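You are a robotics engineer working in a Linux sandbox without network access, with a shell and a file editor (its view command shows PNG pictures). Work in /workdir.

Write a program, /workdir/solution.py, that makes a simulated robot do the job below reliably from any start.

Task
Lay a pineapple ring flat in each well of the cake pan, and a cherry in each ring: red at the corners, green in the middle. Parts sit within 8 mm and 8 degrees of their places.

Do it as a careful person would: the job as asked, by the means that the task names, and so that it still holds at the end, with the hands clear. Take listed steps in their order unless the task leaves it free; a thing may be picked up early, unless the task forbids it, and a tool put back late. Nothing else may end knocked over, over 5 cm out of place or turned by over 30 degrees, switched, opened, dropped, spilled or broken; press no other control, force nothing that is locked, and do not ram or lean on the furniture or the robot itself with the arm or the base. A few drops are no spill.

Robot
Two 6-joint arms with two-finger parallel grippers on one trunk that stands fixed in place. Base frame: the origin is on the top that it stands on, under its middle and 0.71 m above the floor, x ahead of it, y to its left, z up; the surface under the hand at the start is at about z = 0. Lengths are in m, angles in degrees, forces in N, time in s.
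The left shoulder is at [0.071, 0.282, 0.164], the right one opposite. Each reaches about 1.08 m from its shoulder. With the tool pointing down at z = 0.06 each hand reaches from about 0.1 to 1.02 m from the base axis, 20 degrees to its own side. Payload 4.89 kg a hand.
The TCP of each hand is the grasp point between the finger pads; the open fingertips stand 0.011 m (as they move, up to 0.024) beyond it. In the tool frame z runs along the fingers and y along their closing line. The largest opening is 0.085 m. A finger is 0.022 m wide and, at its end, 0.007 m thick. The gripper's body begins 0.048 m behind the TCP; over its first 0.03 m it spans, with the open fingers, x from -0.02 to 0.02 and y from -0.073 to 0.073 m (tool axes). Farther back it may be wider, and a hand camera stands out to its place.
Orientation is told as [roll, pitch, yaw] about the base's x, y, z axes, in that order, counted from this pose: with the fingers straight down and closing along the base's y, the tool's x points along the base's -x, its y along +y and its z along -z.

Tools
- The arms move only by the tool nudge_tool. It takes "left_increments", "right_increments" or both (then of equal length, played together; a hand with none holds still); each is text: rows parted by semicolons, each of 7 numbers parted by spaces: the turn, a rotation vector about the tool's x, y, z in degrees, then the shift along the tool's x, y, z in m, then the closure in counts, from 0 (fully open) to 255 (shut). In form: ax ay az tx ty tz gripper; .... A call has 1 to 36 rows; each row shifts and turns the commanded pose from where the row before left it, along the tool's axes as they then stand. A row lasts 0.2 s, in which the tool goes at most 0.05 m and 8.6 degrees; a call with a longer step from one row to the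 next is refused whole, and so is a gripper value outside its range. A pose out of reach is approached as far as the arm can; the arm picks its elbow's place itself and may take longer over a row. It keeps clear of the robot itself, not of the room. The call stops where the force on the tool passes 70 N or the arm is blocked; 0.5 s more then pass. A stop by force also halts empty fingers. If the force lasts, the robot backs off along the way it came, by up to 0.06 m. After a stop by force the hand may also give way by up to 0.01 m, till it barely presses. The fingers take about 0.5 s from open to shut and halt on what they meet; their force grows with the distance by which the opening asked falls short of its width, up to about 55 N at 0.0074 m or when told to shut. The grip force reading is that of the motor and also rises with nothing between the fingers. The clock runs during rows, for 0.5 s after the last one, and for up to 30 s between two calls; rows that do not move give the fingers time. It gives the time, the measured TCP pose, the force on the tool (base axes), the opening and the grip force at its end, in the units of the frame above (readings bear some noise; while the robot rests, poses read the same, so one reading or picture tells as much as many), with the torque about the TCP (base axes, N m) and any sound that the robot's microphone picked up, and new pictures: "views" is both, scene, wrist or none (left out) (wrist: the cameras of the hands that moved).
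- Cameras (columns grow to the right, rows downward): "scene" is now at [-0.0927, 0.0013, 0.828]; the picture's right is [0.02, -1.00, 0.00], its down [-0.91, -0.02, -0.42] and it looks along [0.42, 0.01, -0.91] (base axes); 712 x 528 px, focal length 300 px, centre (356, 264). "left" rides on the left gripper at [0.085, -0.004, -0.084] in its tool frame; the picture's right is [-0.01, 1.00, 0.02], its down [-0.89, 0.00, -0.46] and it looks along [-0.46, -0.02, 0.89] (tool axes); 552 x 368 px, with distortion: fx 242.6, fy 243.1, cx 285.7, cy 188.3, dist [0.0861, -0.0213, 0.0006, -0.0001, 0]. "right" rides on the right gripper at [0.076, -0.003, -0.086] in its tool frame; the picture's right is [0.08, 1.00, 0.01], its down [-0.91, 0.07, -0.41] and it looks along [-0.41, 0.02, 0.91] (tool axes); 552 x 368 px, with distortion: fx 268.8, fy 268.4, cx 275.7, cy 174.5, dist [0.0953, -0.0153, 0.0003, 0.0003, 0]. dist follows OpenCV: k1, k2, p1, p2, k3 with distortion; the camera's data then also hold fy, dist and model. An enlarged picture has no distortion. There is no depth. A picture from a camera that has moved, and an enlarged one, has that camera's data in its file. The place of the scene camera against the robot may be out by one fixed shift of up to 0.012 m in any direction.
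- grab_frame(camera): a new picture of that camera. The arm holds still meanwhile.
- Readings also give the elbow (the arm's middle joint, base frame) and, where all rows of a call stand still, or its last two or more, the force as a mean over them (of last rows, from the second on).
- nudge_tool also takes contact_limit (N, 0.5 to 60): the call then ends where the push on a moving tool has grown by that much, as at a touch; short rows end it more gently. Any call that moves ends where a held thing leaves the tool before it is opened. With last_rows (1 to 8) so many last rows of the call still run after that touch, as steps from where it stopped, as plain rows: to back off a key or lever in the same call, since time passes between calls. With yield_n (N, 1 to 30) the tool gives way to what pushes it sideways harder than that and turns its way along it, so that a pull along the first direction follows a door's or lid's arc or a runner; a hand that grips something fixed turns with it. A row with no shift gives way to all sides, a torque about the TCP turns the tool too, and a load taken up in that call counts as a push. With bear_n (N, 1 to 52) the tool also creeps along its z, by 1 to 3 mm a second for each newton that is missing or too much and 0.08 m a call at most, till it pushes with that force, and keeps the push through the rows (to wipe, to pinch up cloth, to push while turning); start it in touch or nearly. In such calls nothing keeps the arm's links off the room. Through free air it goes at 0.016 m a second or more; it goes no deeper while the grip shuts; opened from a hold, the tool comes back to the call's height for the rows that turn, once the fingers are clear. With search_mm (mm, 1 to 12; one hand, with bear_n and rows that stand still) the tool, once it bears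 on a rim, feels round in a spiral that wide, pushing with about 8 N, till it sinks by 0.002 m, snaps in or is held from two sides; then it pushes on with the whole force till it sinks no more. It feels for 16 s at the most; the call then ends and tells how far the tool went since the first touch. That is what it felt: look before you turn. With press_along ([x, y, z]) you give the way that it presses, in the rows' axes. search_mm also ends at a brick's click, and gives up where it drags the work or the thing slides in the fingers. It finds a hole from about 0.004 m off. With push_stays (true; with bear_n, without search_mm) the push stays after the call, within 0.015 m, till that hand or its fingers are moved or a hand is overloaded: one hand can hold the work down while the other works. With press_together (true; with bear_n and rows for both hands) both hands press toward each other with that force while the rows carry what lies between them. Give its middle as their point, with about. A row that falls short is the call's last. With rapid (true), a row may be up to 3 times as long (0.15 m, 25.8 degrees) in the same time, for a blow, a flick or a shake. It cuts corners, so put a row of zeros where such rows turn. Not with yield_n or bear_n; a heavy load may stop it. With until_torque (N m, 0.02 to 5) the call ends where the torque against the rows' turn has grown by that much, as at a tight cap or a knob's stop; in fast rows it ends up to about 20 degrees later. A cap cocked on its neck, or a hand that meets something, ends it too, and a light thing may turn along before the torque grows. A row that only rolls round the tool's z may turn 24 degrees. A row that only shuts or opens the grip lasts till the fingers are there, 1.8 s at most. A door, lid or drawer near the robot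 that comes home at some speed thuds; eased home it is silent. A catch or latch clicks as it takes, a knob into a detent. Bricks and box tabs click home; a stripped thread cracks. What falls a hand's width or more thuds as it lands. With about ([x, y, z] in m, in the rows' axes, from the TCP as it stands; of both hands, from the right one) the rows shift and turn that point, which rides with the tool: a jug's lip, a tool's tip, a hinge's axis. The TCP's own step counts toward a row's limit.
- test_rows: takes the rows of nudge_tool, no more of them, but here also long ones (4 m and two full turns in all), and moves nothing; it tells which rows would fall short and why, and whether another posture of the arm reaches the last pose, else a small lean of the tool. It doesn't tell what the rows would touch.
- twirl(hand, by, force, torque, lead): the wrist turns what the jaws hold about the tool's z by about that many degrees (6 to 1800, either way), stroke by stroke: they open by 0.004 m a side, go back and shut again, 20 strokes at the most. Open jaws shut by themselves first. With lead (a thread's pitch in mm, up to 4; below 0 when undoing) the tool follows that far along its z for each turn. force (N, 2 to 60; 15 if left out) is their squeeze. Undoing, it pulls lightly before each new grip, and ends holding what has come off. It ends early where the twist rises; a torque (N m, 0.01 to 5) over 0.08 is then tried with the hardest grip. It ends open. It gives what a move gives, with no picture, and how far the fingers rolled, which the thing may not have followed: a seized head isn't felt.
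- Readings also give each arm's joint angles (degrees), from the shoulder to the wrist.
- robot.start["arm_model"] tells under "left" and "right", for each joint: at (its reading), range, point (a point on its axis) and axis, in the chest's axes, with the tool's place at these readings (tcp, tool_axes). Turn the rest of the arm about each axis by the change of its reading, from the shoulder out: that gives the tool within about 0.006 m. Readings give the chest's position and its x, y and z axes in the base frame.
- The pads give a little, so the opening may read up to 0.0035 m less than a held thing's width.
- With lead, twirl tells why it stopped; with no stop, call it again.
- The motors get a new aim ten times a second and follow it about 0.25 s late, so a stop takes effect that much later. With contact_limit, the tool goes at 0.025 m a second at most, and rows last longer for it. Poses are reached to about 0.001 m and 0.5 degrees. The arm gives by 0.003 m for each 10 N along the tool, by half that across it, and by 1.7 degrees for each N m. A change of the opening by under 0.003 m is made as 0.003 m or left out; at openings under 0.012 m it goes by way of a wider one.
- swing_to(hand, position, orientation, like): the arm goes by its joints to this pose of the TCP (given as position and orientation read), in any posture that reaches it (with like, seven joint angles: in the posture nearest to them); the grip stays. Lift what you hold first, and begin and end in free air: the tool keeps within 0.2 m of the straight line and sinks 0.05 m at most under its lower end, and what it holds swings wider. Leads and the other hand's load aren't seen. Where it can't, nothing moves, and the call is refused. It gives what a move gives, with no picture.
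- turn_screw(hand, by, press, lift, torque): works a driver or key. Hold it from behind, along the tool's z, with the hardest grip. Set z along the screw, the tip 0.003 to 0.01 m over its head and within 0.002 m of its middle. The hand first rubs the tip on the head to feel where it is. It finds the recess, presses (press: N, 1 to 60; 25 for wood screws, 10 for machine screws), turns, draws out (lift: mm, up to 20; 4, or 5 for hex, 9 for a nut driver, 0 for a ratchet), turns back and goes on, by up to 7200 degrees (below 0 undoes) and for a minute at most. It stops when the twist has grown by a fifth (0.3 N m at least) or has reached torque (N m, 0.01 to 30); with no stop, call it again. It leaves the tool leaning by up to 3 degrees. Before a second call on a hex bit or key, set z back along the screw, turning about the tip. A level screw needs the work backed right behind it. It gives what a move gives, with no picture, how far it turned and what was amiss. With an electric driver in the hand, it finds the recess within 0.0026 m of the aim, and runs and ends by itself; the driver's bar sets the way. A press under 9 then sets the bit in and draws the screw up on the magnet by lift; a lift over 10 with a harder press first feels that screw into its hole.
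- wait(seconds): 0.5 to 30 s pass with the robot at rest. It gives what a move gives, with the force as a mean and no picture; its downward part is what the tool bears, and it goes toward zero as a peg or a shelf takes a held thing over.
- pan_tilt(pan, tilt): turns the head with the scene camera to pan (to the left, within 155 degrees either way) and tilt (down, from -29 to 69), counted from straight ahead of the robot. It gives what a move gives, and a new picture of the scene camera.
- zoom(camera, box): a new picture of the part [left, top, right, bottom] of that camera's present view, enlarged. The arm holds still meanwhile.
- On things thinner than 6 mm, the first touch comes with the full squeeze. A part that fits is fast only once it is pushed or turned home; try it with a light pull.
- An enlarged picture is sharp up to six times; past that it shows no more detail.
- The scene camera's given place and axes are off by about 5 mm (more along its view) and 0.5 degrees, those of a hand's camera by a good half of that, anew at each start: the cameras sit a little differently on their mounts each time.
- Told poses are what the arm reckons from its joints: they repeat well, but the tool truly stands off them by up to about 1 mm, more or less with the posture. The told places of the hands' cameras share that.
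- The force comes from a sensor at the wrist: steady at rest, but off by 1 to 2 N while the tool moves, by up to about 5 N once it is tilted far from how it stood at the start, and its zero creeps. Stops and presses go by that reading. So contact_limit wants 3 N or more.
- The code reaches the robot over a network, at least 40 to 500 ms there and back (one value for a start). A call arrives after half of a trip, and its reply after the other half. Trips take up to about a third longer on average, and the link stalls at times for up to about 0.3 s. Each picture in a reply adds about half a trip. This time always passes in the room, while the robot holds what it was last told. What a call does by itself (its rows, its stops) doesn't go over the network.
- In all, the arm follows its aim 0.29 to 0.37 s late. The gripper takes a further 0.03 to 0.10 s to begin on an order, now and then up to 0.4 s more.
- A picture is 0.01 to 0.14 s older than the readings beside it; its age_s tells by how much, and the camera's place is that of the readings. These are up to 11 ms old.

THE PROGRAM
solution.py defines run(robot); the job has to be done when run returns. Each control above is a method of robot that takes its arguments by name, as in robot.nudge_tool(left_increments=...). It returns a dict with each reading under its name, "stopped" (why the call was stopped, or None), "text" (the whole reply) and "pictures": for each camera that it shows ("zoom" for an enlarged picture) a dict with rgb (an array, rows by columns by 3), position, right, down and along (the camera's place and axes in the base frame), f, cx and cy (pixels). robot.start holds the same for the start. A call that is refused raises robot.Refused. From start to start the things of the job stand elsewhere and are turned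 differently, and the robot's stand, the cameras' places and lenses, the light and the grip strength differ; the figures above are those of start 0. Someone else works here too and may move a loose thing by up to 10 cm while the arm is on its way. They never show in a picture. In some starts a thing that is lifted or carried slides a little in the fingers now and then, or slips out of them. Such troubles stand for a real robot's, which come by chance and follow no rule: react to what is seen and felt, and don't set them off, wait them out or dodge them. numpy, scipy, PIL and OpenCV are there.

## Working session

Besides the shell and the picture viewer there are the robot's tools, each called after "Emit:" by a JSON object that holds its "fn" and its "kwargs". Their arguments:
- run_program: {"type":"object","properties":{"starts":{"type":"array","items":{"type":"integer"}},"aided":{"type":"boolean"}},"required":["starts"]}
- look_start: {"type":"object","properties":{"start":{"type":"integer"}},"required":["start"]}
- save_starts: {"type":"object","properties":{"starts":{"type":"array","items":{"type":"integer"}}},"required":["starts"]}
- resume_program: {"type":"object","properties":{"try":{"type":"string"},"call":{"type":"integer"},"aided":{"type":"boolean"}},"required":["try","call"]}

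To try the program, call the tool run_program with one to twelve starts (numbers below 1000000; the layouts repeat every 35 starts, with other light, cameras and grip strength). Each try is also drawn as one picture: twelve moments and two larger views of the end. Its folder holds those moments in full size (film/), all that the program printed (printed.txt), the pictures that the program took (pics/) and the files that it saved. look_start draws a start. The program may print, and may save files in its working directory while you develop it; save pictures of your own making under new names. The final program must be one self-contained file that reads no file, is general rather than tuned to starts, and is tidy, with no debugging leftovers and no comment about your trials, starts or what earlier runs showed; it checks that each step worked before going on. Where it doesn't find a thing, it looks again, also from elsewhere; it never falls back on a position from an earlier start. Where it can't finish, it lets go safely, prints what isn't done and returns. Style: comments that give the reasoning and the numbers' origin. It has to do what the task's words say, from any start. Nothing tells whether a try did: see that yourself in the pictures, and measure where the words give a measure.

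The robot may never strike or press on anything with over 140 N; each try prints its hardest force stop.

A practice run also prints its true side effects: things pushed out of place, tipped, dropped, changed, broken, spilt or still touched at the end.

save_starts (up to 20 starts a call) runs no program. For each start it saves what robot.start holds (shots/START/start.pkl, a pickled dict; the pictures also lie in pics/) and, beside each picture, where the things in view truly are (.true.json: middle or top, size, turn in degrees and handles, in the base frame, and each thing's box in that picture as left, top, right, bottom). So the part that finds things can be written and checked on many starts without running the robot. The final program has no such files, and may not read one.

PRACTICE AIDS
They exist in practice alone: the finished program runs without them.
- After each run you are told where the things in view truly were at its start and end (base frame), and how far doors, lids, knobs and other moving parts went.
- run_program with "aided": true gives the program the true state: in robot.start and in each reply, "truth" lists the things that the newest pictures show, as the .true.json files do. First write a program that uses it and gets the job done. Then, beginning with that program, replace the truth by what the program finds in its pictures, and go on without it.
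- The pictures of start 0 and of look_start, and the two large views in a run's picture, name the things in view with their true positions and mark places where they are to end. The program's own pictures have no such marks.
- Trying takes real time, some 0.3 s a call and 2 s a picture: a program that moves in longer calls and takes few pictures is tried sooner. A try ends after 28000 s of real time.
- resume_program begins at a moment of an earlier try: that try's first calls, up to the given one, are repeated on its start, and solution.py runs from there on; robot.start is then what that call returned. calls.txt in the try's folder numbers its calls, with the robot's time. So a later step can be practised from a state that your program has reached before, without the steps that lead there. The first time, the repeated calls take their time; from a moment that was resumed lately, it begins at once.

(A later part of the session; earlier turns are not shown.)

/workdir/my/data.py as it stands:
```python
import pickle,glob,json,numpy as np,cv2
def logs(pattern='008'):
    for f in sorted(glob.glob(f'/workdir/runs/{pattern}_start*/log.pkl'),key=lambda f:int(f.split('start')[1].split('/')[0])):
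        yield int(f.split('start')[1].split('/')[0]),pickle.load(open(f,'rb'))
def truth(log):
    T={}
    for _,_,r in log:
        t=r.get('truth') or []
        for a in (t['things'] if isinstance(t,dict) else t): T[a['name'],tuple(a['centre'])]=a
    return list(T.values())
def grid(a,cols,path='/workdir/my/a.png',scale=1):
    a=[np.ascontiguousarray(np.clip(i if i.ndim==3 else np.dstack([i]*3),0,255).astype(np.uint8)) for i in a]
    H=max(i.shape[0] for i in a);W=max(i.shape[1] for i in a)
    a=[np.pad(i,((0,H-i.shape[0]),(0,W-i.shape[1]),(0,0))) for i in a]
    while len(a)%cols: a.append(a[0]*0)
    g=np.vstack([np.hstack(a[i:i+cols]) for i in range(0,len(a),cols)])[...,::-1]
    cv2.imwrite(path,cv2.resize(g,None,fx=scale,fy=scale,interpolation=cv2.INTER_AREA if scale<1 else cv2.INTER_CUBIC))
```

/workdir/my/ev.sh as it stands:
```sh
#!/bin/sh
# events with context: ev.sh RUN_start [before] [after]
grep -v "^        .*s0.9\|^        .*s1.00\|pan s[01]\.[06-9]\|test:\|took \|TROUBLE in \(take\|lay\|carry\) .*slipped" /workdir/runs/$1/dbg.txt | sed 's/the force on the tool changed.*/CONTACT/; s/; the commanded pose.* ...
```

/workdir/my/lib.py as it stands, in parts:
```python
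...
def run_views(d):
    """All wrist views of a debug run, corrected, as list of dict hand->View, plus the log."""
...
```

```bash
cd /workdir/my; cat lib.py; ./ev.sh 022_start161 5 2
```

```text
import glob
for _f in sorted(glob.glob('/workdir/my/p[0-9]_*.py')): exec(compile(open(_f).read(),_f,'exec'))
from data import *
import time
np.set_printoptions(precision=2,suppress=True,linewidth=170)
class Fake:
    def __init__(s,start): s.start=start
def views_of(log,hand,tag,arm=None):
    arm=arm or Arm(Fake(log[0][2]),hand); out=[]
    for t,h,r in log:
        if t==tag and hand in r['pictures']:
            arm.reply=r; out.append(View(r['pictures'][hand],arm))
    return arm,out
def draw(view,parts,k=1):
    im=cv2.resize(view.picture['rgb'],None,fx=k,fy=k,interpolation=cv2.INTER_CUBIC)
    for _,P,_,vis in parts:
        for p,v in zip((view.project(P)+.5)*k-.5,vis):
            if v: cv2.circle(im,tuple(np.rint(p).astype(int).tolist()),0 if k<2 else 1,(0,255,255),-1)
    return im
def run_views(d):
    """All wrist views of a debug run, corrected, as list of dict hand->View, plus the log."""
    D=pickle.load(open(f'/workdir/runs/{d}/dbg.pkl','rb'))
    F=sorted(glob.glob(f'/workdir/runs/{d}/pics/*.png'),key=lambda f:int(f.split('/')[-1].split('_')[0])); N=sorted({int(f.split('/')[-1].split('_')[0]) for f in F})[1:]
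    arms={h:Arm(Fake(D['start']),h) for h in ('left','right')}
    def get(i,h=None):
        r=D['log'][i]; h=h or list(r['pictures'])[0]
        p=dict(r['pictures'][h],rgb=cv2.imread(f'/workdir/runs/{d}/pics/{N[i]:03d}_{h}.png')[...,::-1].copy())
        if h not in arms: return View(p)
        arms[h].reply=r; arms[h].mount_error=D['mount'][h]; return View(p,arms[h])
    return D,get
import re,sys
def crop(v,p,r=45,k=3,im=None):
    c=np.clip(np.rint(v.project(np.array(p,float))),0,[551,367]).astype(int); im=np.pad(v.picture['rgb'] if im is None else im,((r,r),(r,r),(0,0)))
    return cv2.resize(im[c[1]:c[1]+2*r,c[0]:c[0]+2*r],None,fx=k,fy=k,interpolation=cv2.INTER_CUBIC)
def lines(d): return open(f'/workdir/runs/{d}/dbg.txt').read().split('\n')
def label(im,t): cv2.putText(im,str(t),(3,14),0,.45,(255,255,255),1); return im
  56.5   STOP stopped in row 18 (right hand): CONTACT
  56.5   touch 30.9 F [ 0.2 -0.1  1.1] miss [0.1, 0.4, 11.5] lean 0.0 depth 29.5
  58.8 cal right [1.4, -1.2, 4.2, 4.5, 0.5, 0.4] pan [349.5, -16.2, 30.9] yaw81.1 pitch106.5 err [0.5, -0.2, -0.1] sugar 0.00
  85.7   STOP stopped in row 12 (left hand): CONTACT
  85.7   touch 30.7 F [-0.2 -0.5  0.6] miss [0.2, 0.4, 18.6] lean 0.0 depth 29.5
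  88.0 cal left [-1.8, -2.6, -2.8, 2.1, -3.1, -1.4] pan [349.5, -16.6, 30.7] yaw81.7 pitch106.8 err [0.5, -0.6, -0.3] sugar 0.00
  88.0 stock depth 32.1 pan [349.5, -16.4, 30.8] yaw81.4 pitch106.7 err [0.5, -0.4, -0.2] [0.556, 0.754, 0.679] 
        red [178.1, -243.7, 8.3] r11.0 h19.2 tilt0.0 s0.89 err [1.1, 0.3, -1.7] ttilt 0 seat None 
  88.0 PLAN ring well 1 left take [0.53, 0.264, 0.068, 15.0, 0.0] lay [30.0, 0.0] aside 0.0 clr 10.0 tests 13
 105.3   seen pic 15 ring [529.0, 263.4, 5.8] r32.9 h14.3 tilt0.0 s0.87 err [-0.0, 0.4, -0.2] ttilt 0
 107.4   seen pic 16 ring [529.0, 263.3, 5.8] r32.9 h14.3 tilt0.0 s0.82 err [-0.0, 0.3, -0.2] ttilt 0
 111.4   STOP stopped in row 16 (left hand): CONTACT
 111.4   touch -0.9 F [-0.1  0.   0.9] miss [0.3, 0.1, 5.1] lean 0.0 depth 32.1
 124.5   grip 0.0633 4.3 [-0.1 -0.2 -0.4] ['66.2:0.2', '65.5:0.1', '64.8:0.0', '64.2:0.1', '63.5:0.6', '62.8:4.3']
--
 142.1   seen pic 20 ring [282.9, -113.6, 6.1] r32.5 h14.1 tilt0.0 s0.98 err [0.9, 0.4, -0.9] ttilt 0
 142.1   laid ring [282.9, -113.6, 6.1] r32.5 h14.1 tilt0.0 s0.98 err [0.9, 0.4, -0.9] ttilt 0 off 2.8 seat 1
 142.1 PLAN ring well 0 left take [0.432, 0.28, 0.068, 30.0, 0.0] lay [30.0, 0.0] aside 0.0 clr 10.0 tests 16
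 146.5   seen pic 21 ring [431.9, 279.6, 6.1] r32.8 h14.1 tilt0.0 s0.88 err [-0.1, 0.6, 0.1] ttilt 0
 148.6   seen pic 22 ring [431.9, 279.3, 6.1] r32.8 h14.1 tilt0.0 s0.78 err [-0.1, 0.3, 0.1] ttilt 0
 152.7   STOP stopped in row 16 (left hand): CONTACT
 152.7   touch -0.8 F [ 0.5 -0.1  0.5] miss [0.7, -0.8, 5.0] lean 0.0 depth 31.7
 160.7   grip 0.0655 2.5 [0.1 0.1 0. ] ['66.2:0.1', '65.5:0.0', '64.8:2.5']
--
 178.0   seen pic 26 ring [387.5, -130.2, 6.2] r32.4 h14.1 tilt0.0 s1.00 err [0.5, -0.2, -0.8] ttilt 0
 178.0   laid ring [387.5, -130.2, 6.2] r32.4 h14.1 tilt0.0 s1.00 err [0.5, -0.2, -0.8] ttilt 0 off 1.7 seat 0
 178.0 PLAN ring well 3 left take [0.335, 0.296, 0.067, -75.0, 0.0] lay [-75.0, 0.0] aside 0.0 clr 10.0 tests 19
 182.8   seen pic 27 ring [334.7, 295.4, 6.2] r32.8 h14.1 tilt0.0 s0.91 err [-0.3, -0.6, 0.2] ttilt 0
 185.0   seen pic 28 ring [334.6, 295.3, 6.2] r32.9 h14.1 tilt0.0 s0.82 err [-0.4, -0.7, 0.2] ttilt 0
 188.9   STOP stopped in row 16 (left hand): CONTACT
 188.9   touch -1.0 F [ 0.3 -0.1  0.8] miss [0.0, -0.3, 4.4] lean 0.0 depth 31.7
 198.5   grip 0.0644 2.5 [-0.4  0.  -0.6] ['66.5:0.0', '65.8:0.0', '65.2:0.0', '64.5:2.5']
--
 215.1   seen pic 32 ring [297.0, -9.7, 6.1] r32.7 h14.1 tilt0.0 s0.98 err [-0.0, -0.7, -0.9] ttilt 0
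 215.1   laid ring [297.0, -9.7, 6.1] r32.7 h14.1 tilt0.0 s0.98 err [-0.0, -0.7, -0.9] ttilt 0 off 1.1 seat 3
 215.1 PLAN ring well 2 left take [0.545, 0.37, 0.069, -45.0, 0.0] lay [-45.0, 0.0] aside 0.0 clr 10.0 tests 22
 219.5   seen pic 33 ring [546.6, 368.9, 6.1] r32.9 h14.1 tilt0.0 s0.91 err [0.6, -0.1, 0.1] ttilt 0
 221.6   seen pic 34 ring [546.5, 369.1, 6.1] r32.9 h14.1 tilt0.0 s0.78 err [0.5, 0.1, 0.1] ttilt 0
 225.6   STOP stopped in row 16 (left hand): CONTACT
 225.6   touch -1.0 F [-0.1 -0.4  1. ] miss [0.5, -0.8, 5.1] lean 0.0 depth 31.7
 235.2   grip 0.0651 2.9 [-0.3 -0.2 -0.5] ['66.5:0.0', '65.8:0.7', '65.2:0.7', '64.5:2.9']
--
 252.6   seen pic 38 ring [403.2, -25.9, 6.1] r32.5 h14.1 tilt0.0 s1.00 err [1.2, -0.9, -0.9] ttilt 0
 252.6   laid ring [403.2, -25.9, 6.1] r32.5 h14.1 tilt0.0 s1.00 err [1.2, -0.9, -0.9] ttilt 0 off 1.3 seat 2
 252.6 PLAN ring well 4 left take [0.449, 0.387, 0.066, -45.0, 0.0] lay [-45.0, 0.0] aside 0.0 clr 10.0 tests 25
 257.1   seen pic 39 ring [449.4, 385.2, 6.1] r32.8 h14.1 tilt0.0 s0.92 err [0.4, 0.2, 0.1] ttilt 0
 259.2   seen pic 40 ring [449.5, 385.3, 6.1] r32.9 h14.1 tilt0.0 s0.80 err [0.5, 0.3, 0.1] ttilt 0
 263.1   STOP stopped in row 16 (left hand): CONTACT
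 263.1   touch -0.8 F [0.4 0.4 1.5] miss [0.1, -0.4, 4.7] lean 0.0 depth 31.8
 271.0   grip 0.0651 2.6 [ 0.  -0.3 -0.1] ['66.2:0.2', '65.5:0.1', '64.8:2.6']
--
 287.8   seen pic 44 ring [419.3, 80.8, 6.1] r32.5 h14.1 tilt0.0 s0.95 err [0.3, -0.2, -0.9] ttilt 0
 287.8   laid ring [419.3, 80.8, 6.1] r32.5 h14.1 tilt0.0 s0.95 err [0.3, -0.2, -0.9] ttilt 0 off 0.7 seat 4
 287.8 PLAN ring well 5 left take [0.352, 0.402, 0.067, 60.0, 0.0] lay [60.0, 0.0] aside 0.0 clr 10.0 tests 28
 292.6   seen pic 45 ring [352.4, 402.0, 6.1] r32.7 h14.1 tilt0.0 s0.85 err [0.4, 1.0, 0.1] ttilt 0
 294.7   seen pic 46 ring [352.4, 401.8, 6.1] r32.8 h14.1 tilt0.0 s0.76 err [0.4, 0.8, 0.1] ttilt 0
 298.9   STOP stopped in row 16 (left hand): CONTACT
 298.9   touch -1.0 F [-0.3  0.2  1.5] miss [-0.1, 0.4, 4.9] lean 0.0 depth 31.7
 308.6   grip 0.0648 2.6 [-0.2 -0.4 -0.2] ['66.2:0.2', '65.5:0.7', '64.8:0.1', '64.2:2.6']
--
 317.1   held pic 49 ring [312.5, 97.3, 44.7] r32.8 h14.1 tilt0.8 s0.68 err [-0.5, -0.7, 2.7] ttilt 0 in hand [1.1, 0.1, 10.4] F 2.2
 320.4   touch None F [-0.2 -0.2  0.3] miss [-0.9, -0.6, 0.3] lean 0.0 depth 31.8
 325.2   seen pic 50 ring [312.5, 98.7, 6.1] r32.6 h14.1 tilt0.0 s1.00 err [0.5, 0.7, -0.9] ttilt 0
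 325.2   laid ring [312.5, 98.7, 6.1] r32.6 h14.1 tilt0.0 s1.00 err [0.5, 0.7, -0.9] ttilt 0 off 1.3 seat 5
 330.3 PLAN red well 4 right take [0.183, -0.242, 0.085, 15.0, 30.0] lay [75.0, 30.0] aside -10.5 clr 10.0 tests 32
 335.0 TROUBLE in find_again pic 51 a red cherry is not where it was
 391.8 inspect pic 60 
 391.8 stock depth 31.8 pan [349.3, -16.5, 30.8] yaw81.7 pitch106.7 err [0.3, -0.5, -0.2] [0.55, 0.751, 0.682] 
 413.3 PLAN red well 4 right take [0.153, -0.234, 0.085, 30.0, 30.0] lay [30.0, 30.0] aside -10.7 clr 10.0 tests 40
 418.3   seen pic 61 red [148.2, -237.2, 9.4] r10.8 h20.6 tilt0.0 s1.00 err [0.2, -0.2, -0.6] ttilt 0
 420.4   seen pic 62 red [148.2, -237.3, 9.4] r10.8 h20.6 tilt0.0 s1.00 err [0.2, -0.3, -0.6] ttilt 0
 424.9   STOP stopped in row 19 (right hand): CONTACT
 424.9   touch -0.8 F [ 1.7 -0.3  0. ] miss [0.2, -0.5, 5.0] lean 30.0 depth 31.8
 427.5   settle miss [0.1, 0.4, 0.0]
--
 466.5   touch None F [ 1.6 -1.1  0.4] miss [0.0, 0.3, -0.2] lean 30.0 depth 31.6
 471.8   laid red [419.5, 80.9, 9.5] r11.4 h20.6 tilt0.0 s0.00 err [0.5, -0.1, -0.5] ttilt 0 off 0.8 seat 4
 471.8 PLAN red well 5 right take [0.198, -0.302, 0.085, 30.0, 30.0] lay [0.0, 30.0] aside -10.7 clr 10.0 tests 43
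 476.1   seen pic 67 red [193.3, -304.5, 9.5] r10.9 h20.6 tilt0.0 s1.00 err [0.3, -0.5, -0.5] ttilt 0
 478.2   seen pic 68 red [193.4, -304.4, 9.5] r11.0 h20.6 tilt0.0 s0.91 err [0.4, -0.4, -0.5] ttilt 0
 482.8   STOP stopped in row 19 (right hand): CONTACT
 482.8   touch -1.1 F [ 1.1 -0.4  0.8] miss [0.3, -0.3, 4.4] lean 30.0 depth 31.6
 490.0   settle miss [0.1, 0.1, -0.4]
--
 525.2   touch None F [ 1.9 -0.5 -0.6] miss [0.1, -0.1, 1.0] lean 30.0 depth 31.8
 530.4   laid red [312.6, 97.7, 9.4] r11.4 h20.7 tilt0.0 s0.00 err [0.6, -0.3, -0.6] ttilt 0 off 0.6 seat 5
 530.4 PLAN red well 0 right take [0.163, -0.303, 0.084, 45.0, 40.0] lay [75.0, 40.0] aside -11.7 clr 10.0 tests 46
 534.8   seen pic 73 red [156.3, -310.2, 9.4] r11.0 h20.7 tilt0.0 s1.00 err [0.3, -0.2, -0.6] ttilt 0
 536.9   seen pic 74 red [156.5, -310.1, 9.4] r11.0 h20.7 tilt0.0 s1.00 err [0.5, -0.1, -0.6] ttilt 0
 541.5   STOP stopped in row 19 (right hand): CONTACT
 541.5   touch -1.1 F [1.4 0.1 0.7] miss [-0.8, -0.0, 4.7] lean 40.0 depth 31.8
 544.0   settle miss [-0.0, -0.2, -0.4]
--
 582.3   touch None F [ 0.6 -0.6  1.1] miss [-0.1, 0.8, 0.5] lean 40.0 depth 31.9
 587.7   laid red [387.4, -130.6, 9.3] r11.4 h20.8 tilt0.0 s0.00 err [0.4, -1.6, -0.7] ttilt 0 off 1.1 seat 0
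 587.7 PLAN red well 1 right take [0.261, -0.345, 0.085, 30.0, 10.0] lay [30.0, 10.0] aside -6.8 clr 10.0 tests 49
 592.3   seen pic 79 red [262.6, -343.7, 9.3] r11.0 h20.8 tilt0.0 s0.97 err [0.6, 0.3, -0.7] ttilt 0
 594.3   seen pic 80 red [262.8, -343.7, 9.3] r11.1 h20.8 tilt0.0 s0.91 err [0.8, 0.3, -0.7] ttilt 0
 598.7   STOP stopped in row 18 (right hand): CONTACT
 598.7   touch 1.5 F [0.6 0.  0.6] miss [0.4, 0.3, 6.8] lean 10.0 depth 31.9
 602.9   settle miss [0.1, -0.2, -0.1]
 623.6   STOP stopped in row 4 (right hand): the force on the tool passed its limit at 70 N (the readings are from after the stop)
 638.4 TROUBLE in grip pic 80 the fingers found no red cherry
 694.3 inspect pic 89 
        red [387.9, -130.2, 9.4] r11.4 h20.7 tilt0.0 s0.00 err [0.9, -1.2, -0.6] ttilt 0 seat 0 
--
        red [418.0, 81.8, 9.4] r11.4 h20.7 tilt0.0 s0.00 err [-1.0, 0.8, -0.6] ttilt 0 seat 4 
        green [227.5, -262.4, 6.8] r11.1 h20.7 tilt0.0 s0.89 err [0.5, -0.4, -3.2] ttilt 0 seat None
 716.8 PLAN red well 1 right take [0.261, -0.346, 0.085, 30.0, 10.0] lay [45.0, 10.0] aside -6.8 clr 10.0 tests 57
 721.9   seen pic 90 red [262.8, -344.0, 9.4] r11.0 h20.7 tilt0.0 s0.94 err [0.8, -0.0, -0.6] ttilt 0
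 723.9   seen pic 91 red [262.8, -344.3, 9.4] r11.1 h20.7 tilt0.0 s0.94 err [0.8, -0.3, -0.6] ttilt 0
 728.3   STOP stopped in row 18 (right hand): CONTACT
 728.3   touch 1.6 F [1.7 0.8 0.9] miss [-0.0, 0.2, 7.4] lean 10.0 depth 31.8
 735.5   settle miss [0.9, -0.1, 0.1]
 771.0 TROUBLE in grip pic 91 the fingers found no red cherry
 827.2 inspect pic 100 
        red [387.9, -130.0, 9.5] r11.4 h20.6 tilt0.0 s0.00 err [0.9, -1.0, -0.5] ttilt 0 seat 0 
--
        red [418.1, 81.9, 9.5] r11.4 h20.6 tilt0.0 s0.00 err [-0.9, 0.9, -0.5] ttilt 0 seat 4 
        green [227.3, -262.5, 7.7] r11.0 h20.6 tilt0.0 s0.86 err [0.3, -0.5, -2.3] ttilt 0 seat None 
 848.0 PLAN red well 1 right take [0.261, -0.346, 0.086, 30.0, 10.0] lay [30.0, 10.0] aside -6.8 clr 10.0 tests 65
 853.1   seen pic 101 red [263.0, -345.0, 9.5] r11.1 h20.6 tilt0.0 s0.94 err [0.0, 0.0, -0.5] ttilt 0
 855.1   seen pic 102 red [263.0, -344.9, 9.5] r11.1 h20.6 tilt0.0 s0.94 err [-0.0, 0.1, -0.5] ttilt 0
 859.4   STOP stopped in row 18 (right hand): CONTACT
 859.4   touch 2.0 F [1.6 0.3 1.1] miss [1.0, -0.2, 7.6] lean 10.0 depth 31.6
 865.1   settle miss [0.2, 0.1, 0.0]
 899.5 TROUBLE in grip pic 102 the fingers found no red cherry
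 954.3 inspect pic 111 
        red [311.7, 98.1, 10.2] r11.4 h19.8 tilt0.0 s0.00 err [-0.3, 0.1, 0.2] ttilt 0 seat 5 
--
        red [387.7, -129.9, 10.2] r11.4 h19.8 tilt0.0 s0.00 err [0.7, -0.9, 0.2] ttilt 0 seat 0 
        red [418.0, 81.8, 10.2] r11.4 h19.8 tilt0.0 s0.00 err [-1.0, 0.8, 0.2] ttilt 0 seat 4 
 974.0 PLAN red well 1 right take [0.262, -0.346, 0.087, 30.0, 10.0] lay [30.0, 10.0] aside -6.8 clr 10.0 tests 73
 979.0   seen pic 112 red [262.9, -345.5, 10.2] r10.9 h19.8 tilt0.0 s0.94 err [-0.1, -0.5, 0.2] ttilt 0
 981.1   seen pic 113 red [262.8, -345.5, 10.2] r11.0 h19.8 tilt0.0 s0.97 err [-0.2, -0.5, 0.2] ttilt 0
 985.4   STOP stopped in row 18 (right hand): CONTACT
 985.4   touch 2.2 F [0.5 0.  0. ] miss [-0.7, -0.2, 6.7] lean 10.0 depth 30.5
 987.8   settle miss [0.1, 0.2, 0.2]
1022.9 TROUBLE in grip pic 113 the fingers found no red cherry
1076.6 inspect pic 122 
        red [387.9, -130.0, 11.0] r11.4 h19.1 tilt0.0 s0.00 err [0.9, -1.0, 1.0] ttilt 0 seat 0 
--
        red [311.7, 98.3, 11.0] r11.4 h19.1 tilt0.0 s0.00 err [-0.3, 0.3, 1.0] ttilt 0 seat 5 
        red [418.0, 81.9, 11.0] r11.4 h19.1 tilt0.0 s0.00 err [-1.0, 0.9, 1.0] ttilt 0 seat 4 
1097.1 PLAN red well 1 right take [0.261, -0.347, 0.088, 30.0, 10.0] lay [30.0, 10.0] aside -6.8 clr 10.0 tests 81
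1102.1   seen pic 123 red [261.5, -346.4, 11.0] r11.0 h19.1 tilt0.0 s1.00 err [-0.5, -0.4, 1.0] ttilt 0
1104.2   seen pic 124 red [261.6, -346.4, 11.0] r11.1 h19.1 tilt0.0 s0.91 err [-0.4, -0.4, 1.0] ttilt 0
1108.5   STOP stopped in row 18 (right hand): CONTACT
1108.5   touch 2.1 F [ 1.3 -0.2  0.8] miss [-0.1, 0.2, 5.0] lean 10.0 depth 29.3
1110.9   settle miss [-0.1, -0.1, 0.3]
--
1138.0   held pic 125 red [259.0, -347.9, 58.4] r10.9 h19.0 tilt0.0 s0.81 err [-1.0, -0.9, 2.4] ttilt 0 in hand [-4.7, -0.1, 28.6] F 2.8
1141.6   held pic 126 red [281.0, -114.7, 56.7] r10.9 h19.0 tilt0.0 s0.81 err [-1.0, -0.7, 1.7] ttilt 0 in hand [-4.2, -0.1, 28.7] F 2.7
1143.5   held pic 127 red [282.5, -114.1, 43.5] r10.9 h19.0 tilt0.0 s0.75 err [-1.5, -0.1, 1.5] ttilt 0 in hand [-4.6, 0.1, 28.6] F 2.7
1148.2   touch None F [ 0.2  0.  -0.3] miss [0.3, 0.0, 1.4] lean 10.0 depth 29.3
1149.7   settle miss [0.0, 0.0, 0.4]
1152.7   STOP stopped in row 12 (right hand): CONTACT
1152.7   touch 15.0 F [ 0.7 -0.3 -0.4] miss [-0.4, 0.0, 0.8] lean 10.0 depth 29.3
1158.0   laid red [282.1, -114.0, 11.0] r11.4 h19.0 tilt0.0 s0.00 err [0.1, -0.0, 1.0] ttilt 0 off 1.9 seat 1
1158.0 PLAN green well 2 right take [0.227, -0.263, 0.087, 30.0, 10.0] lay [30.0, 10.0] aside -6.8 clr 10.0 tests 84
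1160.9   seen pic 129 green [227.7, -262.2, 11.0] r10.8 h19.0 tilt0.0 s1.00 err [-0.3, -0.2, 1.0] ttilt 0
1163.0   seen pic 130 green [227.7, -262.2, 11.0] r10.9 h19.0 tilt0.0 s1.00 err [-0.3, -0.2, 1.0] ttilt 0
1167.7   STOP stopped in row 19 (right hand): CONTACT
1167.7   touch -1.1 F [-0.1 -0.1 -0.1] miss [-0.8, -0.0, 2.1] lean 10.0 depth 29.3
1170.0   settle miss [0.1, -0.2, -0.1]
--
1204.2   touch None F [ 0.3 -0.2 -0.3] miss [-0.3, -0.1, 0.3] lean 10.0 depth 29.3
1209.5   laid green [402.6, -25.2, 11.0] r11.4 h19.1 tilt0.0 s0.00 err [-0.4, 0.8, 1.0] ttilt 0 off 0.6 seat 2
1209.5 PLAN green well 3 right take [0.267, -0.271, 0.085, 30.0, 10.0] lay [30.0, 10.0] aside -6.8 clr 10.0 tests 87
1213.2   seen pic 135 green [268.4, -270.5, 11.0] r11.0 h19.1 tilt0.0 s1.00 err [-0.6, 0.5, 1.0] ttilt 0
1215.3   seen pic 136 green [268.5, -270.7, 11.0] r11.0 h19.1 tilt0.0 s0.94 err [-0.5, 0.3, 1.0] ttilt 0
1220.0   STOP stopped in row 19 (right hand): CONTACT
1220.0   touch -1.0 F [0.4 0.  0.3] miss [0.1, 0.5, 2.2] lean 10.0 depth 29.3
1227.0   settle miss [0.4, 0.3, 0.2]
```

```bash
cd /workdir/my; for s in 158 163 153; do echo == $s; grep -v "^        \|pan s\|test:" ../runs/022_start$s/dbg.txt | sed 's/the force on the tool changed.*/CONTACT/' | grep -B6 -A1 TROUBLE | cut -c1-220; done; grep -h "  grip" ../runs/022_start*/dbg.txt | awk '$3<0.03' | cut -c1-260 | head -70
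```

```text
== 158
 298.3   laid ring [206.3, 54.7, 5.5] r31.4 h13.2 tilt0.0 s1.00 err [1.3, -2.3, -0.5] ttilt 0 off 1.7 seat 4
 298.3 PLAN ring well 2 left take [0.47, 0.311, 0.072, -45.0, 0.0] lay [-45.0, 0.0] aside 0.0 clr 10.0 tests 28
 302.2   seen pic 45 ring [468.6, 313.7, 9.8] r30.6 h13.1 tilt0.0 s0.94 err [-0.4, 1.7, 3.8] ttilt 0
 304.2   seen pic 46 ring [468.6, 313.7, 9.8] r30.7 h13.1 tilt0.0 s0.93 err [-0.4, 1.7, 3.8] ttilt 0
 308.6   touch None F [ 0.5 -0.2  0.7] miss [0.3, -0.2, 1.1] lean 0.0 depth 29.6
 316.1   grip 0.0621 2.2 [0.4 0.1 1.6] ['62.8:0.1', '62.2:0.3', '61.5:2.2']
 318.5 TROUBLE in check pic 47 a pineapple ring slipped out
 318.5 PLAN ring well 2 left take [0.47, 0.311, 0.072, -45.0, 0.0] lay [-45.0, 0.0] aside 0.0 clr 10.0 tests 30
--
 399.4   touch None F [0.2 1.8 0.7] miss [0.7, -0.0, 0.2] lean 10.0 depth 30.2
 403.9   settle miss [-0.2, 0.1, 0.2]
 406.8   touch None F [0.3 1.2 2.7] miss [-0.4, 0.3, 0.1] lean 10.0 depth 30.2
 412.1   laid red [204.8, 55.5, 8.2] r10.9 h19.6 tilt0.0 s0.00 err [0.8, -0.5, -0.8] ttilt 0 off 0.9 seat 4
 412.1 PLAN red well 0 right take [0.227, -0.329, 0.089, 60.0, 20.0] lay [60.0, 20.0] aside -9.6 clr 10.0 tests 37
 416.1   seen pic 60 red [226.0, -329.8, 8.2] r10.1 h19.6 tilt0.0 s1.00 err [-1.0, -0.8, -0.8] ttilt 0
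 418.1 TROUBLE in find_again pic 61 a red cherry is not where it was
 474.9 inspect pic 70 
--
 608.0   laid red [176.8, -42.2, 8.2] r10.9 h19.6 tilt0.0 s0.00 err [-0.2, -1.2, -0.8] ttilt 0 off 1.8 seat 5
 608.0 PLAN red well 1 right take [0.239, -0.389, 0.09, 45.0, 20.0] lay [45.0, 20.0] aside -9.6 clr 10.0 tests 51
 611.7   seen pic 83 red [238.2, -390.2, 12.4] r9.9 h19.6 tilt0.0 s0.84 err [-1.8, -1.2, 3.4] ttilt 0
 613.7   seen pic 84 red [238.2, -391.0, 12.4] r10.3 h19.6 tilt0.0 s0.88 err [-1.8, -2.0, 3.4] ttilt 0
 619.0   touch None F [-0.5  1.6  2.7] miss [-0.7, -0.3, 1.2] lean 20.0 depth 30.2
 623.3   settle miss [0.0, -0.3, -0.0]
 657.9 TROUBLE in grip pic 84 the fingers found no red cherry
 714.9 inspect pic 93 
--
 859.0   STOP stopped in row 18 (right hand): CONTACT
 859.0   touch -1.5 F [0.4 3.  1.8] miss [0.4, -0.4, 4.9] lean 40.0 depth 30.2
 861.3   settle miss [0.1, -0.3, -0.1]
 879.9   grip 0.0184 1.5 [-0.1  2.7  0.6] ['21.4:0.0', '21.1:0.0', '20.7:0.0', '20.4:0.0', '20.1:0.0', '19.7:0.1', '19.4:0.1', '19.1:0.1', '18.7:0.1', '18.4:1.5']
 882.2   held pic 108 green [173.7, -391.0, 55.2] r10.8 h19.6 tilt0.0 s0.81 err [-1.3, -0.0, -0.8] ttilt 0 in hand [-11.4, -0.1, 28.8] F 1.7
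 886.5   held pic 109 green [272.8, -69.5, 54.2] r10.8 h19.6 tilt0.0 s0.81 err [-0.2, -0.5, -0.8] ttilt 0 in hand [-11.5, -0.2, 28.7] F 1.9
 886.5 TROUBLE in lay pic 109 a pineapple ring is not where it was
 898.6   STOP stopped in row 29 (right hand): CONTACT
== 163
 488.1   touch None F [-0.2 -0.3  1. ] miss [0.1, -0.0, 0.7] lean 0.0 depth 30.4
 493.2   settle miss [0.4, 0.1, -0.5]
 496.3   touch None F [0.1 0.1 3.1] miss [-0.1, 0.2, 1.4] lean 0.0 depth 30.4
 502.0   laid red [389.7, 14.4, 9.3] r11.0 h19.8 tilt0.0 s0.00 err [-1.3, -0.6, -0.7] ttilt 0 off 1.8 seat 4
 502.0 PLAN red well 0 right take [0.336, -0.439, 0.084, -60.0, 0.0] lay [-60.0, 0.0] aside 0.0 clr 10.0 tests 38
 507.3   seen pic 63 red [335.8, -439.5, 9.3] r10.5 h19.8 tilt0.0 s1.00 err [0.8, -0.5, -0.7] ttilt 0
 509.5 TROUBLE in find_again pic 64 a red cherry is not where it was
 569.5 inspect pic 73 
--
 735.8 PLAN green well 2 right take [0.351, -0.361, 0.086, -45.0, 30.0] lay [60.0, 30.0] aside -10.6 clr 10.0 tests 52
 743.6   seen pic 86 green [346.2, -356.6, 9.2] r10.7 h19.9 tilt0.0 s0.94 err [0.2, -0.6, -0.8] ttilt 0
 745.9   seen pic 87 green [346.1, -356.3, 9.2] r10.7 h19.9 tilt0.0 s0.91 err [0.1, -0.3, -0.8] ttilt 0
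 750.2   STOP stopped in row 17 (right hand): CONTACT
 750.2   touch 1.7 F [-0.5 -0.2  1.8] miss [0.5, -0.5, 7.9] lean 30.0 depth 30.6
 757.8   settle miss [0.5, 0.5, 0.5]
 795.4 TROUBLE in grip pic 87 the fingers found no green cherry
 854.1 inspect pic 96 
== 153
 395.9   grip 0.0161 1.6 [-0.3  0.1  0.1] ['17.7:0.1', '17.4:0.0', '17.1:0.7', '16.7:0.0', '16.4:0.0', '16.1:0.9', '15.7:0.1', '15.4:1.6']
 465.1   grip 0.0149 2.4 [-0.1 -0.4 -0.3] ['17.7:0.0', '17.4:0.0', '17.1:0.1', '16.7:0.0', '16.4:0.1', '16.1:0.1', '15.7:0.1', '15.4:0.0', '15.1:0.9', '14.7:0.9', '14.4:2.4']
 530.1   grip 0.0156 1.3 [ 0.1  0.2 -0.4] ['17.7:0.0', '17.4:0.2', '17.1:0.0', '16.7:0.1', '16.4:0.0', '16.1:0.2', '15.7:0.5', '15.4:1.3']
 603.1   grip 0.0149 1.6 [-0.3 -0.2 -0.7] ['17.7:0.0', '17.4:0.1', '17.1:0.1', '16.7:0.1', '16.4:0.1', '16.1:0.0', '15.7:0.0', '15.4:0.2', '15.1:0.7', '14.7:0.4', '14.4:1.6']
 661.9   grip 0.0151 2.2 [-0.3  0.  -0.8] ['17.7:0.0', '17.4:0.1', '17.1:0.0', '16.7:0.0', '16.4:0.0', '16.1:0.2', '15.7:0.5', '15.4:0.1', '15.1:2.2']
 721.0   grip 0.0156 1.3 [ 0.3 -0.2 -0.9] ['17.7:0.0', '17.4:0.1', '17.1:0.1', '16.7:0.0', '16.4:0.1', '16.1:0.1', '15.7:1.3']
 412.5   grip 0.0204 1.7 [-0.3 -0.6 -0.2] ['20.7:0.1', '20.4:0.7', '20.1:0.5', '19.7:1.7']
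 478.6   grip 0.018 1.8 [ 0.1 -0.6 -0.4] ['20.7:0.1', '20.4:0.1', '20.1:0.1', '19.7:0.1', '19.4:0.1', '19.1:0.0', '18.7:0.0', '18.4:0.1', '18.1:0.0', '17.7:0.0', '17.4:1.8']
 531.9   grip 0.0196 1.5 [ 0.6 -0.9 -0.3] ['20.7:0.1', '20.4:0.0', '20.1:0.1', '19.7:0.0', '19.4:0.1', '19.1:1.5']
 587.3   grip 0.02 2.1 [ 0.9 -0.7  0.4] ['20.7:0.1', '20.4:0.1', '20.1:0.0', '19.7:2.1']
 663.6   grip 0.018 1.9 [ 0.5 -0.8  0.4] ['20.7:0.0', '20.4:0.0', '20.1:0.0', '19.7:0.1', '19.4:0.2', '19.1:0.1', '18.7:0.1', '18.4:0.0', '18.1:0.1', '17.7:0.0', '17.4:0.0', '17.1:1.9']
 716.7   grip 0.0196 1.1 [ 2.3 -1.2  0.3] ['20.7:0.1', '20.4:0.1', '20.1:0.0', '19.7:1.1']
 442.8   grip 0.0157 2.1 [-1.4 -1.   1.1] ['18.4:0.0', '18.1:0.0', '17.7:0.0', '17.4:0.0', '17.1:0.1', '16.7:0.1', '16.4:0.0', '16.1:0.8', '15.7:0.1', '15.4:2.1']
 496.8   grip 0.0163 1.6 [ 0.1 -0.1 -1.1] ['18.4:0.1', '18.1:0.1', '17.7:0.1', '17.4:0.1', '17.1:0.1', '16.7:0.7', '16.4:0.1', '16.1:1.6']
 547.4   grip 0.0163 2.2 [-0.2 -0.3  0. ] ['18.4:0.2', '18.1:0.1', '17.7:0.1', '17.4:0.0', '17.1:0.2', '16.7:0.1', '16.4:0.3', '16.1:2.2']
 602.8   grip 0.0157 2.6 [-0.9 -0.3  0.7] ['18.4:0.0', '18.1:0.1', '17.7:0.0', '17.4:0.1', '17.1:0.1', '16.7:0.2', '16.4:0.1', '16.1:0.0', '15.7:0.7', '15.4:0.8', '15.1:2.6']
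 650.2   grip 0.0163 1.3 [ 0.2 -0.3  0.6] ['18.4:0.0', '18.1:0.0', '17.7:0.0', '17.4:0.1', '17.1:0.0', '16.7:1.3']
 704.1   grip 0.016 1.6 [-0.6 -0.7  0. ] ['18.4:0.1', '18.1:0.0', '17.7:0.2', '17.4:0.1', '17.1:0.0', '16.7:0.1', '16.4:0.8', '16.1:0.4', '15.7:1.6']
 397.4   grip 0.0199 1.4 [ 0.8 -0.4 -0.8] ['21.4:0.0', '21.1:0.1', '20.7:0.5', '20.4:0.3', '20.1:0.3', '19.7:1.4']
 461.4   grip 0.0196 1.9 [0.5 0.1 0.2] ['21.4:0.3', '21.1:0.3', '20.7:0.2', '20.4:0.0', '20.1:0.8', '19.7:0.3', '19.4:1.9']
 515.7   grip 0.0199 2.2 [ 0.6 -0.1 -0.3] ['21.4:0.0', '21.1:0.0', '20.7:0.0', '20.4:0.1', '20.1:2.2']
 577.0   grip 0.0192 1.5 [ 0.6  0.3 -0.5] ['21.4:0.0', '21.1:0.5', '20.7:0.0', '20.4:0.1', '20.1:0.0', '19.7:0.1', '19.4:1.5']
 639.0   grip 0.0188 3.0 [ 0.4 -0.4 -0.1] ['21.4:0.0', '21.1:0.2', '20.7:0.1', '20.4:0.1', '20.1:0.1', '19.7:0.6', '19.4:0.1', '19.1:0.1', '18.7:3.0']
 708.9   grip 0.0181 1.9 [0.2 0.2 1.1] ['21.4:0.1', '21.1:0.0', '20.7:0.1', '20.4:0.1', '20.1:0.2', '19.7:0.1', '19.4:0.8', '19.1:0.6', '18.7:0.1', '18.4:0.0', '18.1:1.9']
 385.9   grip 0.0196 1.8 [ 0.   1.4 -0.6] ['21.4:0.0', '21.1:0.0', '20.7:0.0', '20.4:0.1', '20.1:0.0', '19.7:0.9', '19.4:0.0', '19.1:1.8']
 527.4   grip 0.0184 1.4 [ 0.4  1.2 -0.2] ['21.4:0.1', '21.1:0.1', '20.7:0.0', '20.4:0.1', '20.1:0.0', '19.7:0.1', '19.4:0.2', '19.1:0.1', '18.7:0.2', '18.4:1.4']
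 585.3   grip 0.0189 2.2 [0.8 1.4 0.1] ['21.4:0.1', '21.1:0.1', '20.7:0.1', '20.4:0.1', '20.1:0.0', '19.7:0.1', '19.4:0.1', '19.1:0.8', '18.7:0.4', '18.4:2.2']
 770.9   grip 0.0189 2.0 [0.4 2.1 0.6] ['21.4:0.0', '21.1:0.0', '20.7:0.1', '20.4:0.0', '20.1:0.1', '19.7:0.0', '19.4:0.0', '19.1:0.1', '18.7:0.1', '18.4:0.1', '18.1:0.0', '17.7:0.0', '17.4:0.2', '17.1:0.1', '16.7:0.1', '16.4:0.2', '16.1:0.0', '15.7:0.2', '21.
 823.6   grip 0.0191 1.4 [ 0.1  2.  -0.3] ['21.4:0.1', '21.1:0.1', '20.7:0.1', '20.4:0.0', '20.1:0.0', '19.7:0.0', '19.4:0.0', '19.1:1.4']
 879.9   grip 0.0184 1.5 [-0.1  2.7  0.6] ['21.4:0.0', '21.1:0.0', '20.7:0.0', '20.4:0.0', '20.1:0.0', '19.7:0.1', '19.4:0.1', '19.1:0.1', '18.7:0.1', '18.4:1.5']
1012.2   grip 0.0184 1.5 [-0.2  2.5  0. ] ['21.4:0.1', '21.1:0.1', '20.7:0.0', '20.4:0.1', '20.1:0.0', '19.7:0.0', '19.4:0.1', '19.1:0.1', '18.7:0.4', '18.4:0.0', '18.1:1.5']
 378.4   grip 0.0196 2.5 [ 0.  -0.2 -0.6] ['21.7:0.0', '21.4:0.1', '21.1:0.1', '20.7:0.0', '20.4:0.2', '20.1:0.6', '19.7:2.5']
 440.0   grip 0.0192 1.2 [ 0.1 -0.1 -0.1] ['21.7:0.1', '21.4:0.1', '21.1:0.1', '20.7:0.1', '20.4:0.1', '20.1:0.0', '19.7:0.0', '19.4:0.0', '19.1:1.2']
 499.3   grip 0.0199 2.5 [ 0.3 -0.9 -0.4] ['21.7:0.1', '21.4:0.1', '21.1:0.1', '20.7:0.0', '20.4:0.1', '20.1:0.0', '19.7:2.5']
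 557.3   grip 0.0192 2.7 [ 0.  -0.3 -0.2] ['21.7:0.1', '21.4:0.0', '21.1:0.1', '20.7:0.0', '20.4:0.1', '20.1:0.1', '19.7:0.2', '19.4:0.0', '19.1:2.7']
 610.4   grip 0.0199 2.3 [-0.1 -0.3 -0.3] ['21.7:0.0', '21.4:0.1', '21.1:0.0', '20.7:0.4', '20.4:0.3', '20.1:0.3', '19.7:2.3']
 666.4   grip 0.0199 1.7 [ 0.2 -0.2 -0.1] ['21.7:0.0', '21.4:0.0', '21.1:0.0', '20.7:0.0', '20.4:0.0', '20.1:1.7']
 444.9   grip 0.0196 1.5 [ 1.4 -0.8 -0.8] ['22.4:0.0', '22.1:0.0', '21.7:0.0', '21.4:0.1', '21.1:0.1', '20.7:0.0', '20.4:0.1', '20.1:0.5', '19.7:1.5']
 507.0   grip 0.02 2.3 [ 1.2 -0.3 -0.8] ['22.4:0.1', '22.1:0.1', '21.7:0.1', '21.4:0.0', '21.1:0.0', '20.7:0.1', '20.4:0.1', '20.1:0.0', '19.7:2.3']
 564.7   grip 0.0192 2.2 [ 1.8 -0.3  0.1] ['22.4:0.0', '22.1:0.1', '21.7:0.2', '21.4:0.1', '21.1:0.2', '20.7:0.0', '20.4:0.1', '20.1:0.1', '19.7:0.0', '19.4:0.1', '19.1:2.2']
1135.7   grip 0.0189 2.9 [ 0.2  0.  -0.6] ['22.4:0.1', '22.1:0.1', '21.7:0.0', '21.4:0.3', '21.1:0.4', '20.7:0.1', '20.4:0.0', '20.1:0.1', '19.7:0.1', '19.4:0.0', '19.1:0.1', '18.7:0.3', '18.4:0.1', '18.1:0.2', '17.7:0.1', '17.4:0.6', '17.1:0.1', '16.7:0.1', '
1183.7   grip 0.0204 2.4 [ 0.1  0.1 -0.8] ['22.4:0.0', '22.1:0.1', '21.7:0.1', '21.4:0.0', '21.1:0.1', '20.7:0.1', '20.4:2.4']
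1238.6   grip 0.0207 1.7 [-0.1 -0.4 -0.1] ['22.4:0.0', '22.1:0.1', '21.7:0.1', '21.4:0.1', '21.1:0.1', '20.7:1.7']
 505.3   grip 0.0212 2.6 [-0.5  0.   0.1] ['23.1:0.1', '22.7:0.1', '22.4:0.1', '22.1:0.1', '21.7:0.0', '21.4:0.5', '21.1:0.5', '20.7:2.6']
 564.4   grip 0.0208 1.8 [-0.4  0.  -0.3] ['23.1:0.0', '22.7:0.1', '22.4:0.0', '22.1:0.1', '21.7:0.0', '21.4:0.1', '21.1:0.0', '20.7:1.8']
 625.5   grip 0.0212 2.3 [-0.6 -0.2  0.4] ['23.1:0.0', '22.7:0.0', '22.4:0.0', '22.1:0.1', '21.7:0.1', '21.4:0.8', '21.1:0.5', '20.7:2.3']
 687.0   grip 0.0204 2.3 [-0.5 -0.3  0.1] ['23.1:0.0', '22.7:0.0', '22.4:0.2', '22.1:0.0', '21.7:0.0', '21.4:0.2', '21.1:1.0', '20.7:0.2', '20.4:0.5', '20.1:2.3']
 741.6   grip 0.0204 1.2 [-0.5 -0.4  0.2] ['23.1:0.1', '22.7:0.1', '22.4:0.1', '22.1:0.0', '21.7:0.2', '21.4:0.0', '21.1:0.1', '20.7:1.2']
 777.1   grip 0.0204 2.3 [-0.7 -0.2  0.1] ['23.1:0.1', '22.7:0.1', '22.4:0.1', '22.1:0.0', '21.7:0.0', '21.4:0.1', '21.1:0.0', '20.7:1.0', '20.4:0.3', '20.1:2.3']
 836.8   grip 0.0204 2.6 [-0.6 -0.2  0.3] ['23.1:0.1', '22.7:0.0', '22.4:0.2', '22.1:0.1', '21.7:0.2', '21.4:0.2', '21.1:0.0', '20.7:0.0', '20.4:2.6']
 398.7   grip 0.0187 1.5 [ 0.  -0.6 -0.1] ['21.4:0.0', '21.1:0.1', '20.7:0.0', '20.4:0.0', '20.1:0.0', '19.7:0.1', '19.4:0.0', '19.1:0.1', '18.7:0.1', '18.4:1.5']
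 467.8   grip 0.02 1.1 [-0.4 -0.6  0.4] ['21.4:0.1', '21.1:0.0', '20.7:0.1', '20.4:0.1', '20.1:0.5', '19.7:0.1', '19.4:1.1']
 633.3   grip 0.0196 1.2 [-0.6 -0.6  0.7] ['21.4:0.1', '21.1:0.0', '20.7:0.1', '20.4:0.0', '20.1:0.1', '19.7:0.1', '19.4:0.8', '19.1:0.4', '18.7:1.2']
 707.6   grip 0.0187 1.3 [-0.4 -0.5  1.6] ['21.4:0.0', '21.1:0.1', '20.7:0.1', '20.4:0.1', '20.1:0.1', '19.7:0.1', '19.4:0.0', '19.1:0.1', '18.7:0.7', '18.4:0.3', '18.1:1.3']
 915.9   grip 0.0196 2.0 [-0.3 -0.6  1.4] ['21.4:0.1', '21.1:0.1', '20.7:0.1', '20.4:0.0', '20.1:0.1', '19.7:0.0', '19.4:0.1', '19.1:0.1', '18.7:0.0', '18.4:0.0', '18.1:0.0', '17.7:0.0', '17.4:0.0', '17.1:0.0', '16.7:0.4', '16.4:0.4', '16.1:0.2', '15.7:0.1', '
 976.6   grip 0.0191 1.6 [-0.5 -0.5  1.7] ['21.4:0.0', '21.1:0.0', '20.7:0.0', '20.4:0.1', '20.1:0.0', '19.7:0.1', '19.4:0.1', '19.1:0.1', '18.7:1.0', '18.4:1.6']
 420.8   grip 0.0176 2.6 [-0.6 -0.2  0.4] ['20.4:0.0', '20.1:0.1', '19.7:0.1', '19.4:0.1', '19.1:0.1', '18.7:0.1', '18.4:0.1', '18.1:0.8', '17.7:0.8', '17.4:0.1', '17.1:2.6']
 485.2   grip 0.0179 1.7 [-1.1 -0.9  0.2] ['20.4:0.0', '20.1:0.1', '19.7:0.1', '19.4:0.1', '19.1:0.0', '18.7:0.1', '18.4:0.0', '18.1:1.7']
 552.6   grip 0.0188 2.1 [ 0.3  0.  -0.3] ['20.4:0.0', '20.1:0.0', '19.7:0.0', '19.4:0.1', '19.1:0.1', '18.7:0.1', '18.4:0.0', '18.1:2.1']
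 616.7   grip 0.0179 2.0 [-0.4 -0.4  0.2] ['20.4:0.1', '20.1:0.0', '19.7:0.1', '19.4:0.1', '19.1:0.1', '18.7:0.1', '18.4:0.3', '18.1:0.4', '17.7:2.0']
 682.7   grip 0.0176 5.6 [-0.8 -0.5  0.4] ['20.4:0.1', '20.1:0.1', '19.7:0.0', '19.4:0.1', '19.1:0.2', '18.7:0.1', '18.4:0.1', '18.1:1.0', '17.7:0.2', '17.4:0.5', '17.1:0.5', '16.7:5.6']
 749.4   grip 0.0179 2.7 [ 0.   0.4 -0.5] ['20.4:0.2', '20.1:0.1', '19.7:0.1', '19.4:0.0', '19.1:0.0', '18.7:0.1', '18.4:0.7', '18.1:0.8', '17.7:2.7']
```

```bash
cd /workdir/my; cat data.py | head -40; cat > t.py <<'E'
from lib import *
D,get=run_views('022_start161')
ims=[get(i).picture['rgb'] for i in (79,80,124,125)]
cv2.imwrite('a.png',np.vstack([np.hstack(ims[:2]),np.hstack(ims[2:])])[...,::-1])
for t in D['log'][80]['truth']: print(t)
E
python3 t.py
```

```text
import pickle,glob,json,numpy as np,cv2
def logs(pattern='008'):
    for f in sorted(glob.glob(f'/workdir/runs/{pattern}_start*/log.pkl'),key=lambda f:int(f.split('start')[1].split('/')[0])):
        yield int(f.split('start')[1].split('/')[0]),pickle.load(open(f,'rb'))
def truth(log):
    T={}
    for _,_,r in log:
        t=r.get('truth') or []
        for a in (t['things'] if isinstance(t,dict) else t): T[a['name'],tuple(a['centre'])]=a
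    return list(T.values())
def grid(a,cols,path='/workdir/my/a.png',scale=1):
    a=[np.ascontiguousarray(np.clip(i if i.ndim==3 else np.dstack([i]*3),0,255).astype(np.uint8)) for i in a]
    H=max(i.shape[0] for i in a);W=max(i.shape[1] for i in a)
    a=[np.pad(i,((0,H-i.shape[0]),(0,W-i.shape[1]),(0,0))) for i in a]
    while len(a)%cols: a.append(a[0]*0)
    g=np.vstack([np.hstack(a[i:i+cols]) for i in range(0,len(a),cols)])[...,::-1]
    cv2.imwrite(path,cv2.resize(g,None,fx=scale,fy=scale,interpolation=cv2.INTER_AREA if scale<1 else cv2.INTER_CUBIC))
{'name': 'grey cake pan', 'centre': [0.349, -0.016, 0.013], 'size': [0.368, 0.223, 0.036], 'yaw': -99.0, 'tilt': 0, 'foot_top_z': [-0.005, 0.031]}
{'name': 'pineapple ring', 'centre': [0.312, 0.099, 0.007], 'size': [0.063, 0.063, 0.014], 'yaw': 81.0, 'tilt': 0, 'foot_top_z': [-0.001, 0.014]}
{'name': 'pineapple ring', 'centre': [0.297, -0.009, 0.007], 'size': [0.063, 0.063, 0.014], 'yaw': 128.0, 'tilt': 0, 'foot_top_z': [-0.001, 0.014]}
{'name': 'pineapple ring', 'centre': [0.419, 0.082, 0.007], 'size': [0.063, 0.063, 0.014], 'yaw': 174.0, 'tilt': 0, 'foot_top_z': [-0.001, 0.014]}
{'name': 'pineapple ring', 'centre': [0.387, -0.131, 0.007], 'size': [0.063, 0.063, 0.014], 'yaw': -138.0, 'tilt': 0, 'foot_top_z': [-0.001, 0.014]}
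{'name': 'pineapple ring', 'centre': [0.402, -0.025, 0.007], 'size': [0.063, 0.063, 0.014], 'yaw': -92.0, 'tilt': 0, 'foot_top_z': [-0.001, 0.014]}
{'name': 'pineapple ring', 'centre': [0.282, -0.114, 0.007], 'size': [0.063, 0.063, 0.014], 'yaw': -30.0, 'tilt': 0, 'foot_top_z': [-0.001, 0.014]}
{'name': 'red cherry', 'centre': [0.419, 0.081, 0.01], 'size': [0.023, 0.022, 0.021], 'yaw': 77.0, 'tilt': 0, 'foot_top_z': [0.0, 0.021]}
{'name': 'green cherry', 'centre': [0.227, -0.262, 0.01], 'size': [0.023, 0.022, 0.021], 'yaw': -48.0, 'tilt': 0, 'foot_top_z': [-0.001, 0.02]}
{'name': 'red cherry', 'centre': [0.387, -0.129, 0.01], 'size': [0.023, 0.022, 0.021], 'yaw': 17.0, 'tilt': 0, 'foot_top_z': [0.0, 0.021]}
{'name': 'red cherry', 'centre': [0.262, -0.344, 0.01], 'size': [0.023, 0.022, 0.021], 'yaw': -95.0, 'tilt': 0, 'foot_top_z': [-0.001, 0.02]}
{'name': 'green cherry', 'centre': [0.268, -0.27, 0.01], 'size': [0.023, 0.022, 0.021], 'yaw': -67.0, 'tilt': 0, 'foot_top_z': [-0.001, 0.02]}
{'name': 'red cherry', 'centre': [0.312, 0.098, 0.01], 'size': [0.023, 0.022, 0.021], 'yaw': 2.0, 'tilt': 0, 'foot_top_z': [0.0, 0.021]}
{'name': 'small steel tray', 'centre': [0.212, -0.282, -0.001], 'size': [0.147, 0.209, 0.008], 'yaw': -99.0, 'tilt': 0, 'foot_top_z': [-0.005, 0.003]}
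{'name': 'stoneware crock', 'centre': [0.514, -0.55, 0.053], 'size': [0.092, 0.09, 0.117], 'yaw': -3.0, 'tilt': 0, 'foot_top_z': [-0.005, 0.112]}
{'name': 'cake leaflet', 'centre': [0.6, -0.181, 0.133], 'size': [0.436, 0.2, 0.276], 'yaw': -99.0, 'tilt': 0, 'foot_top_z': [-0.005, 0.271]}
```

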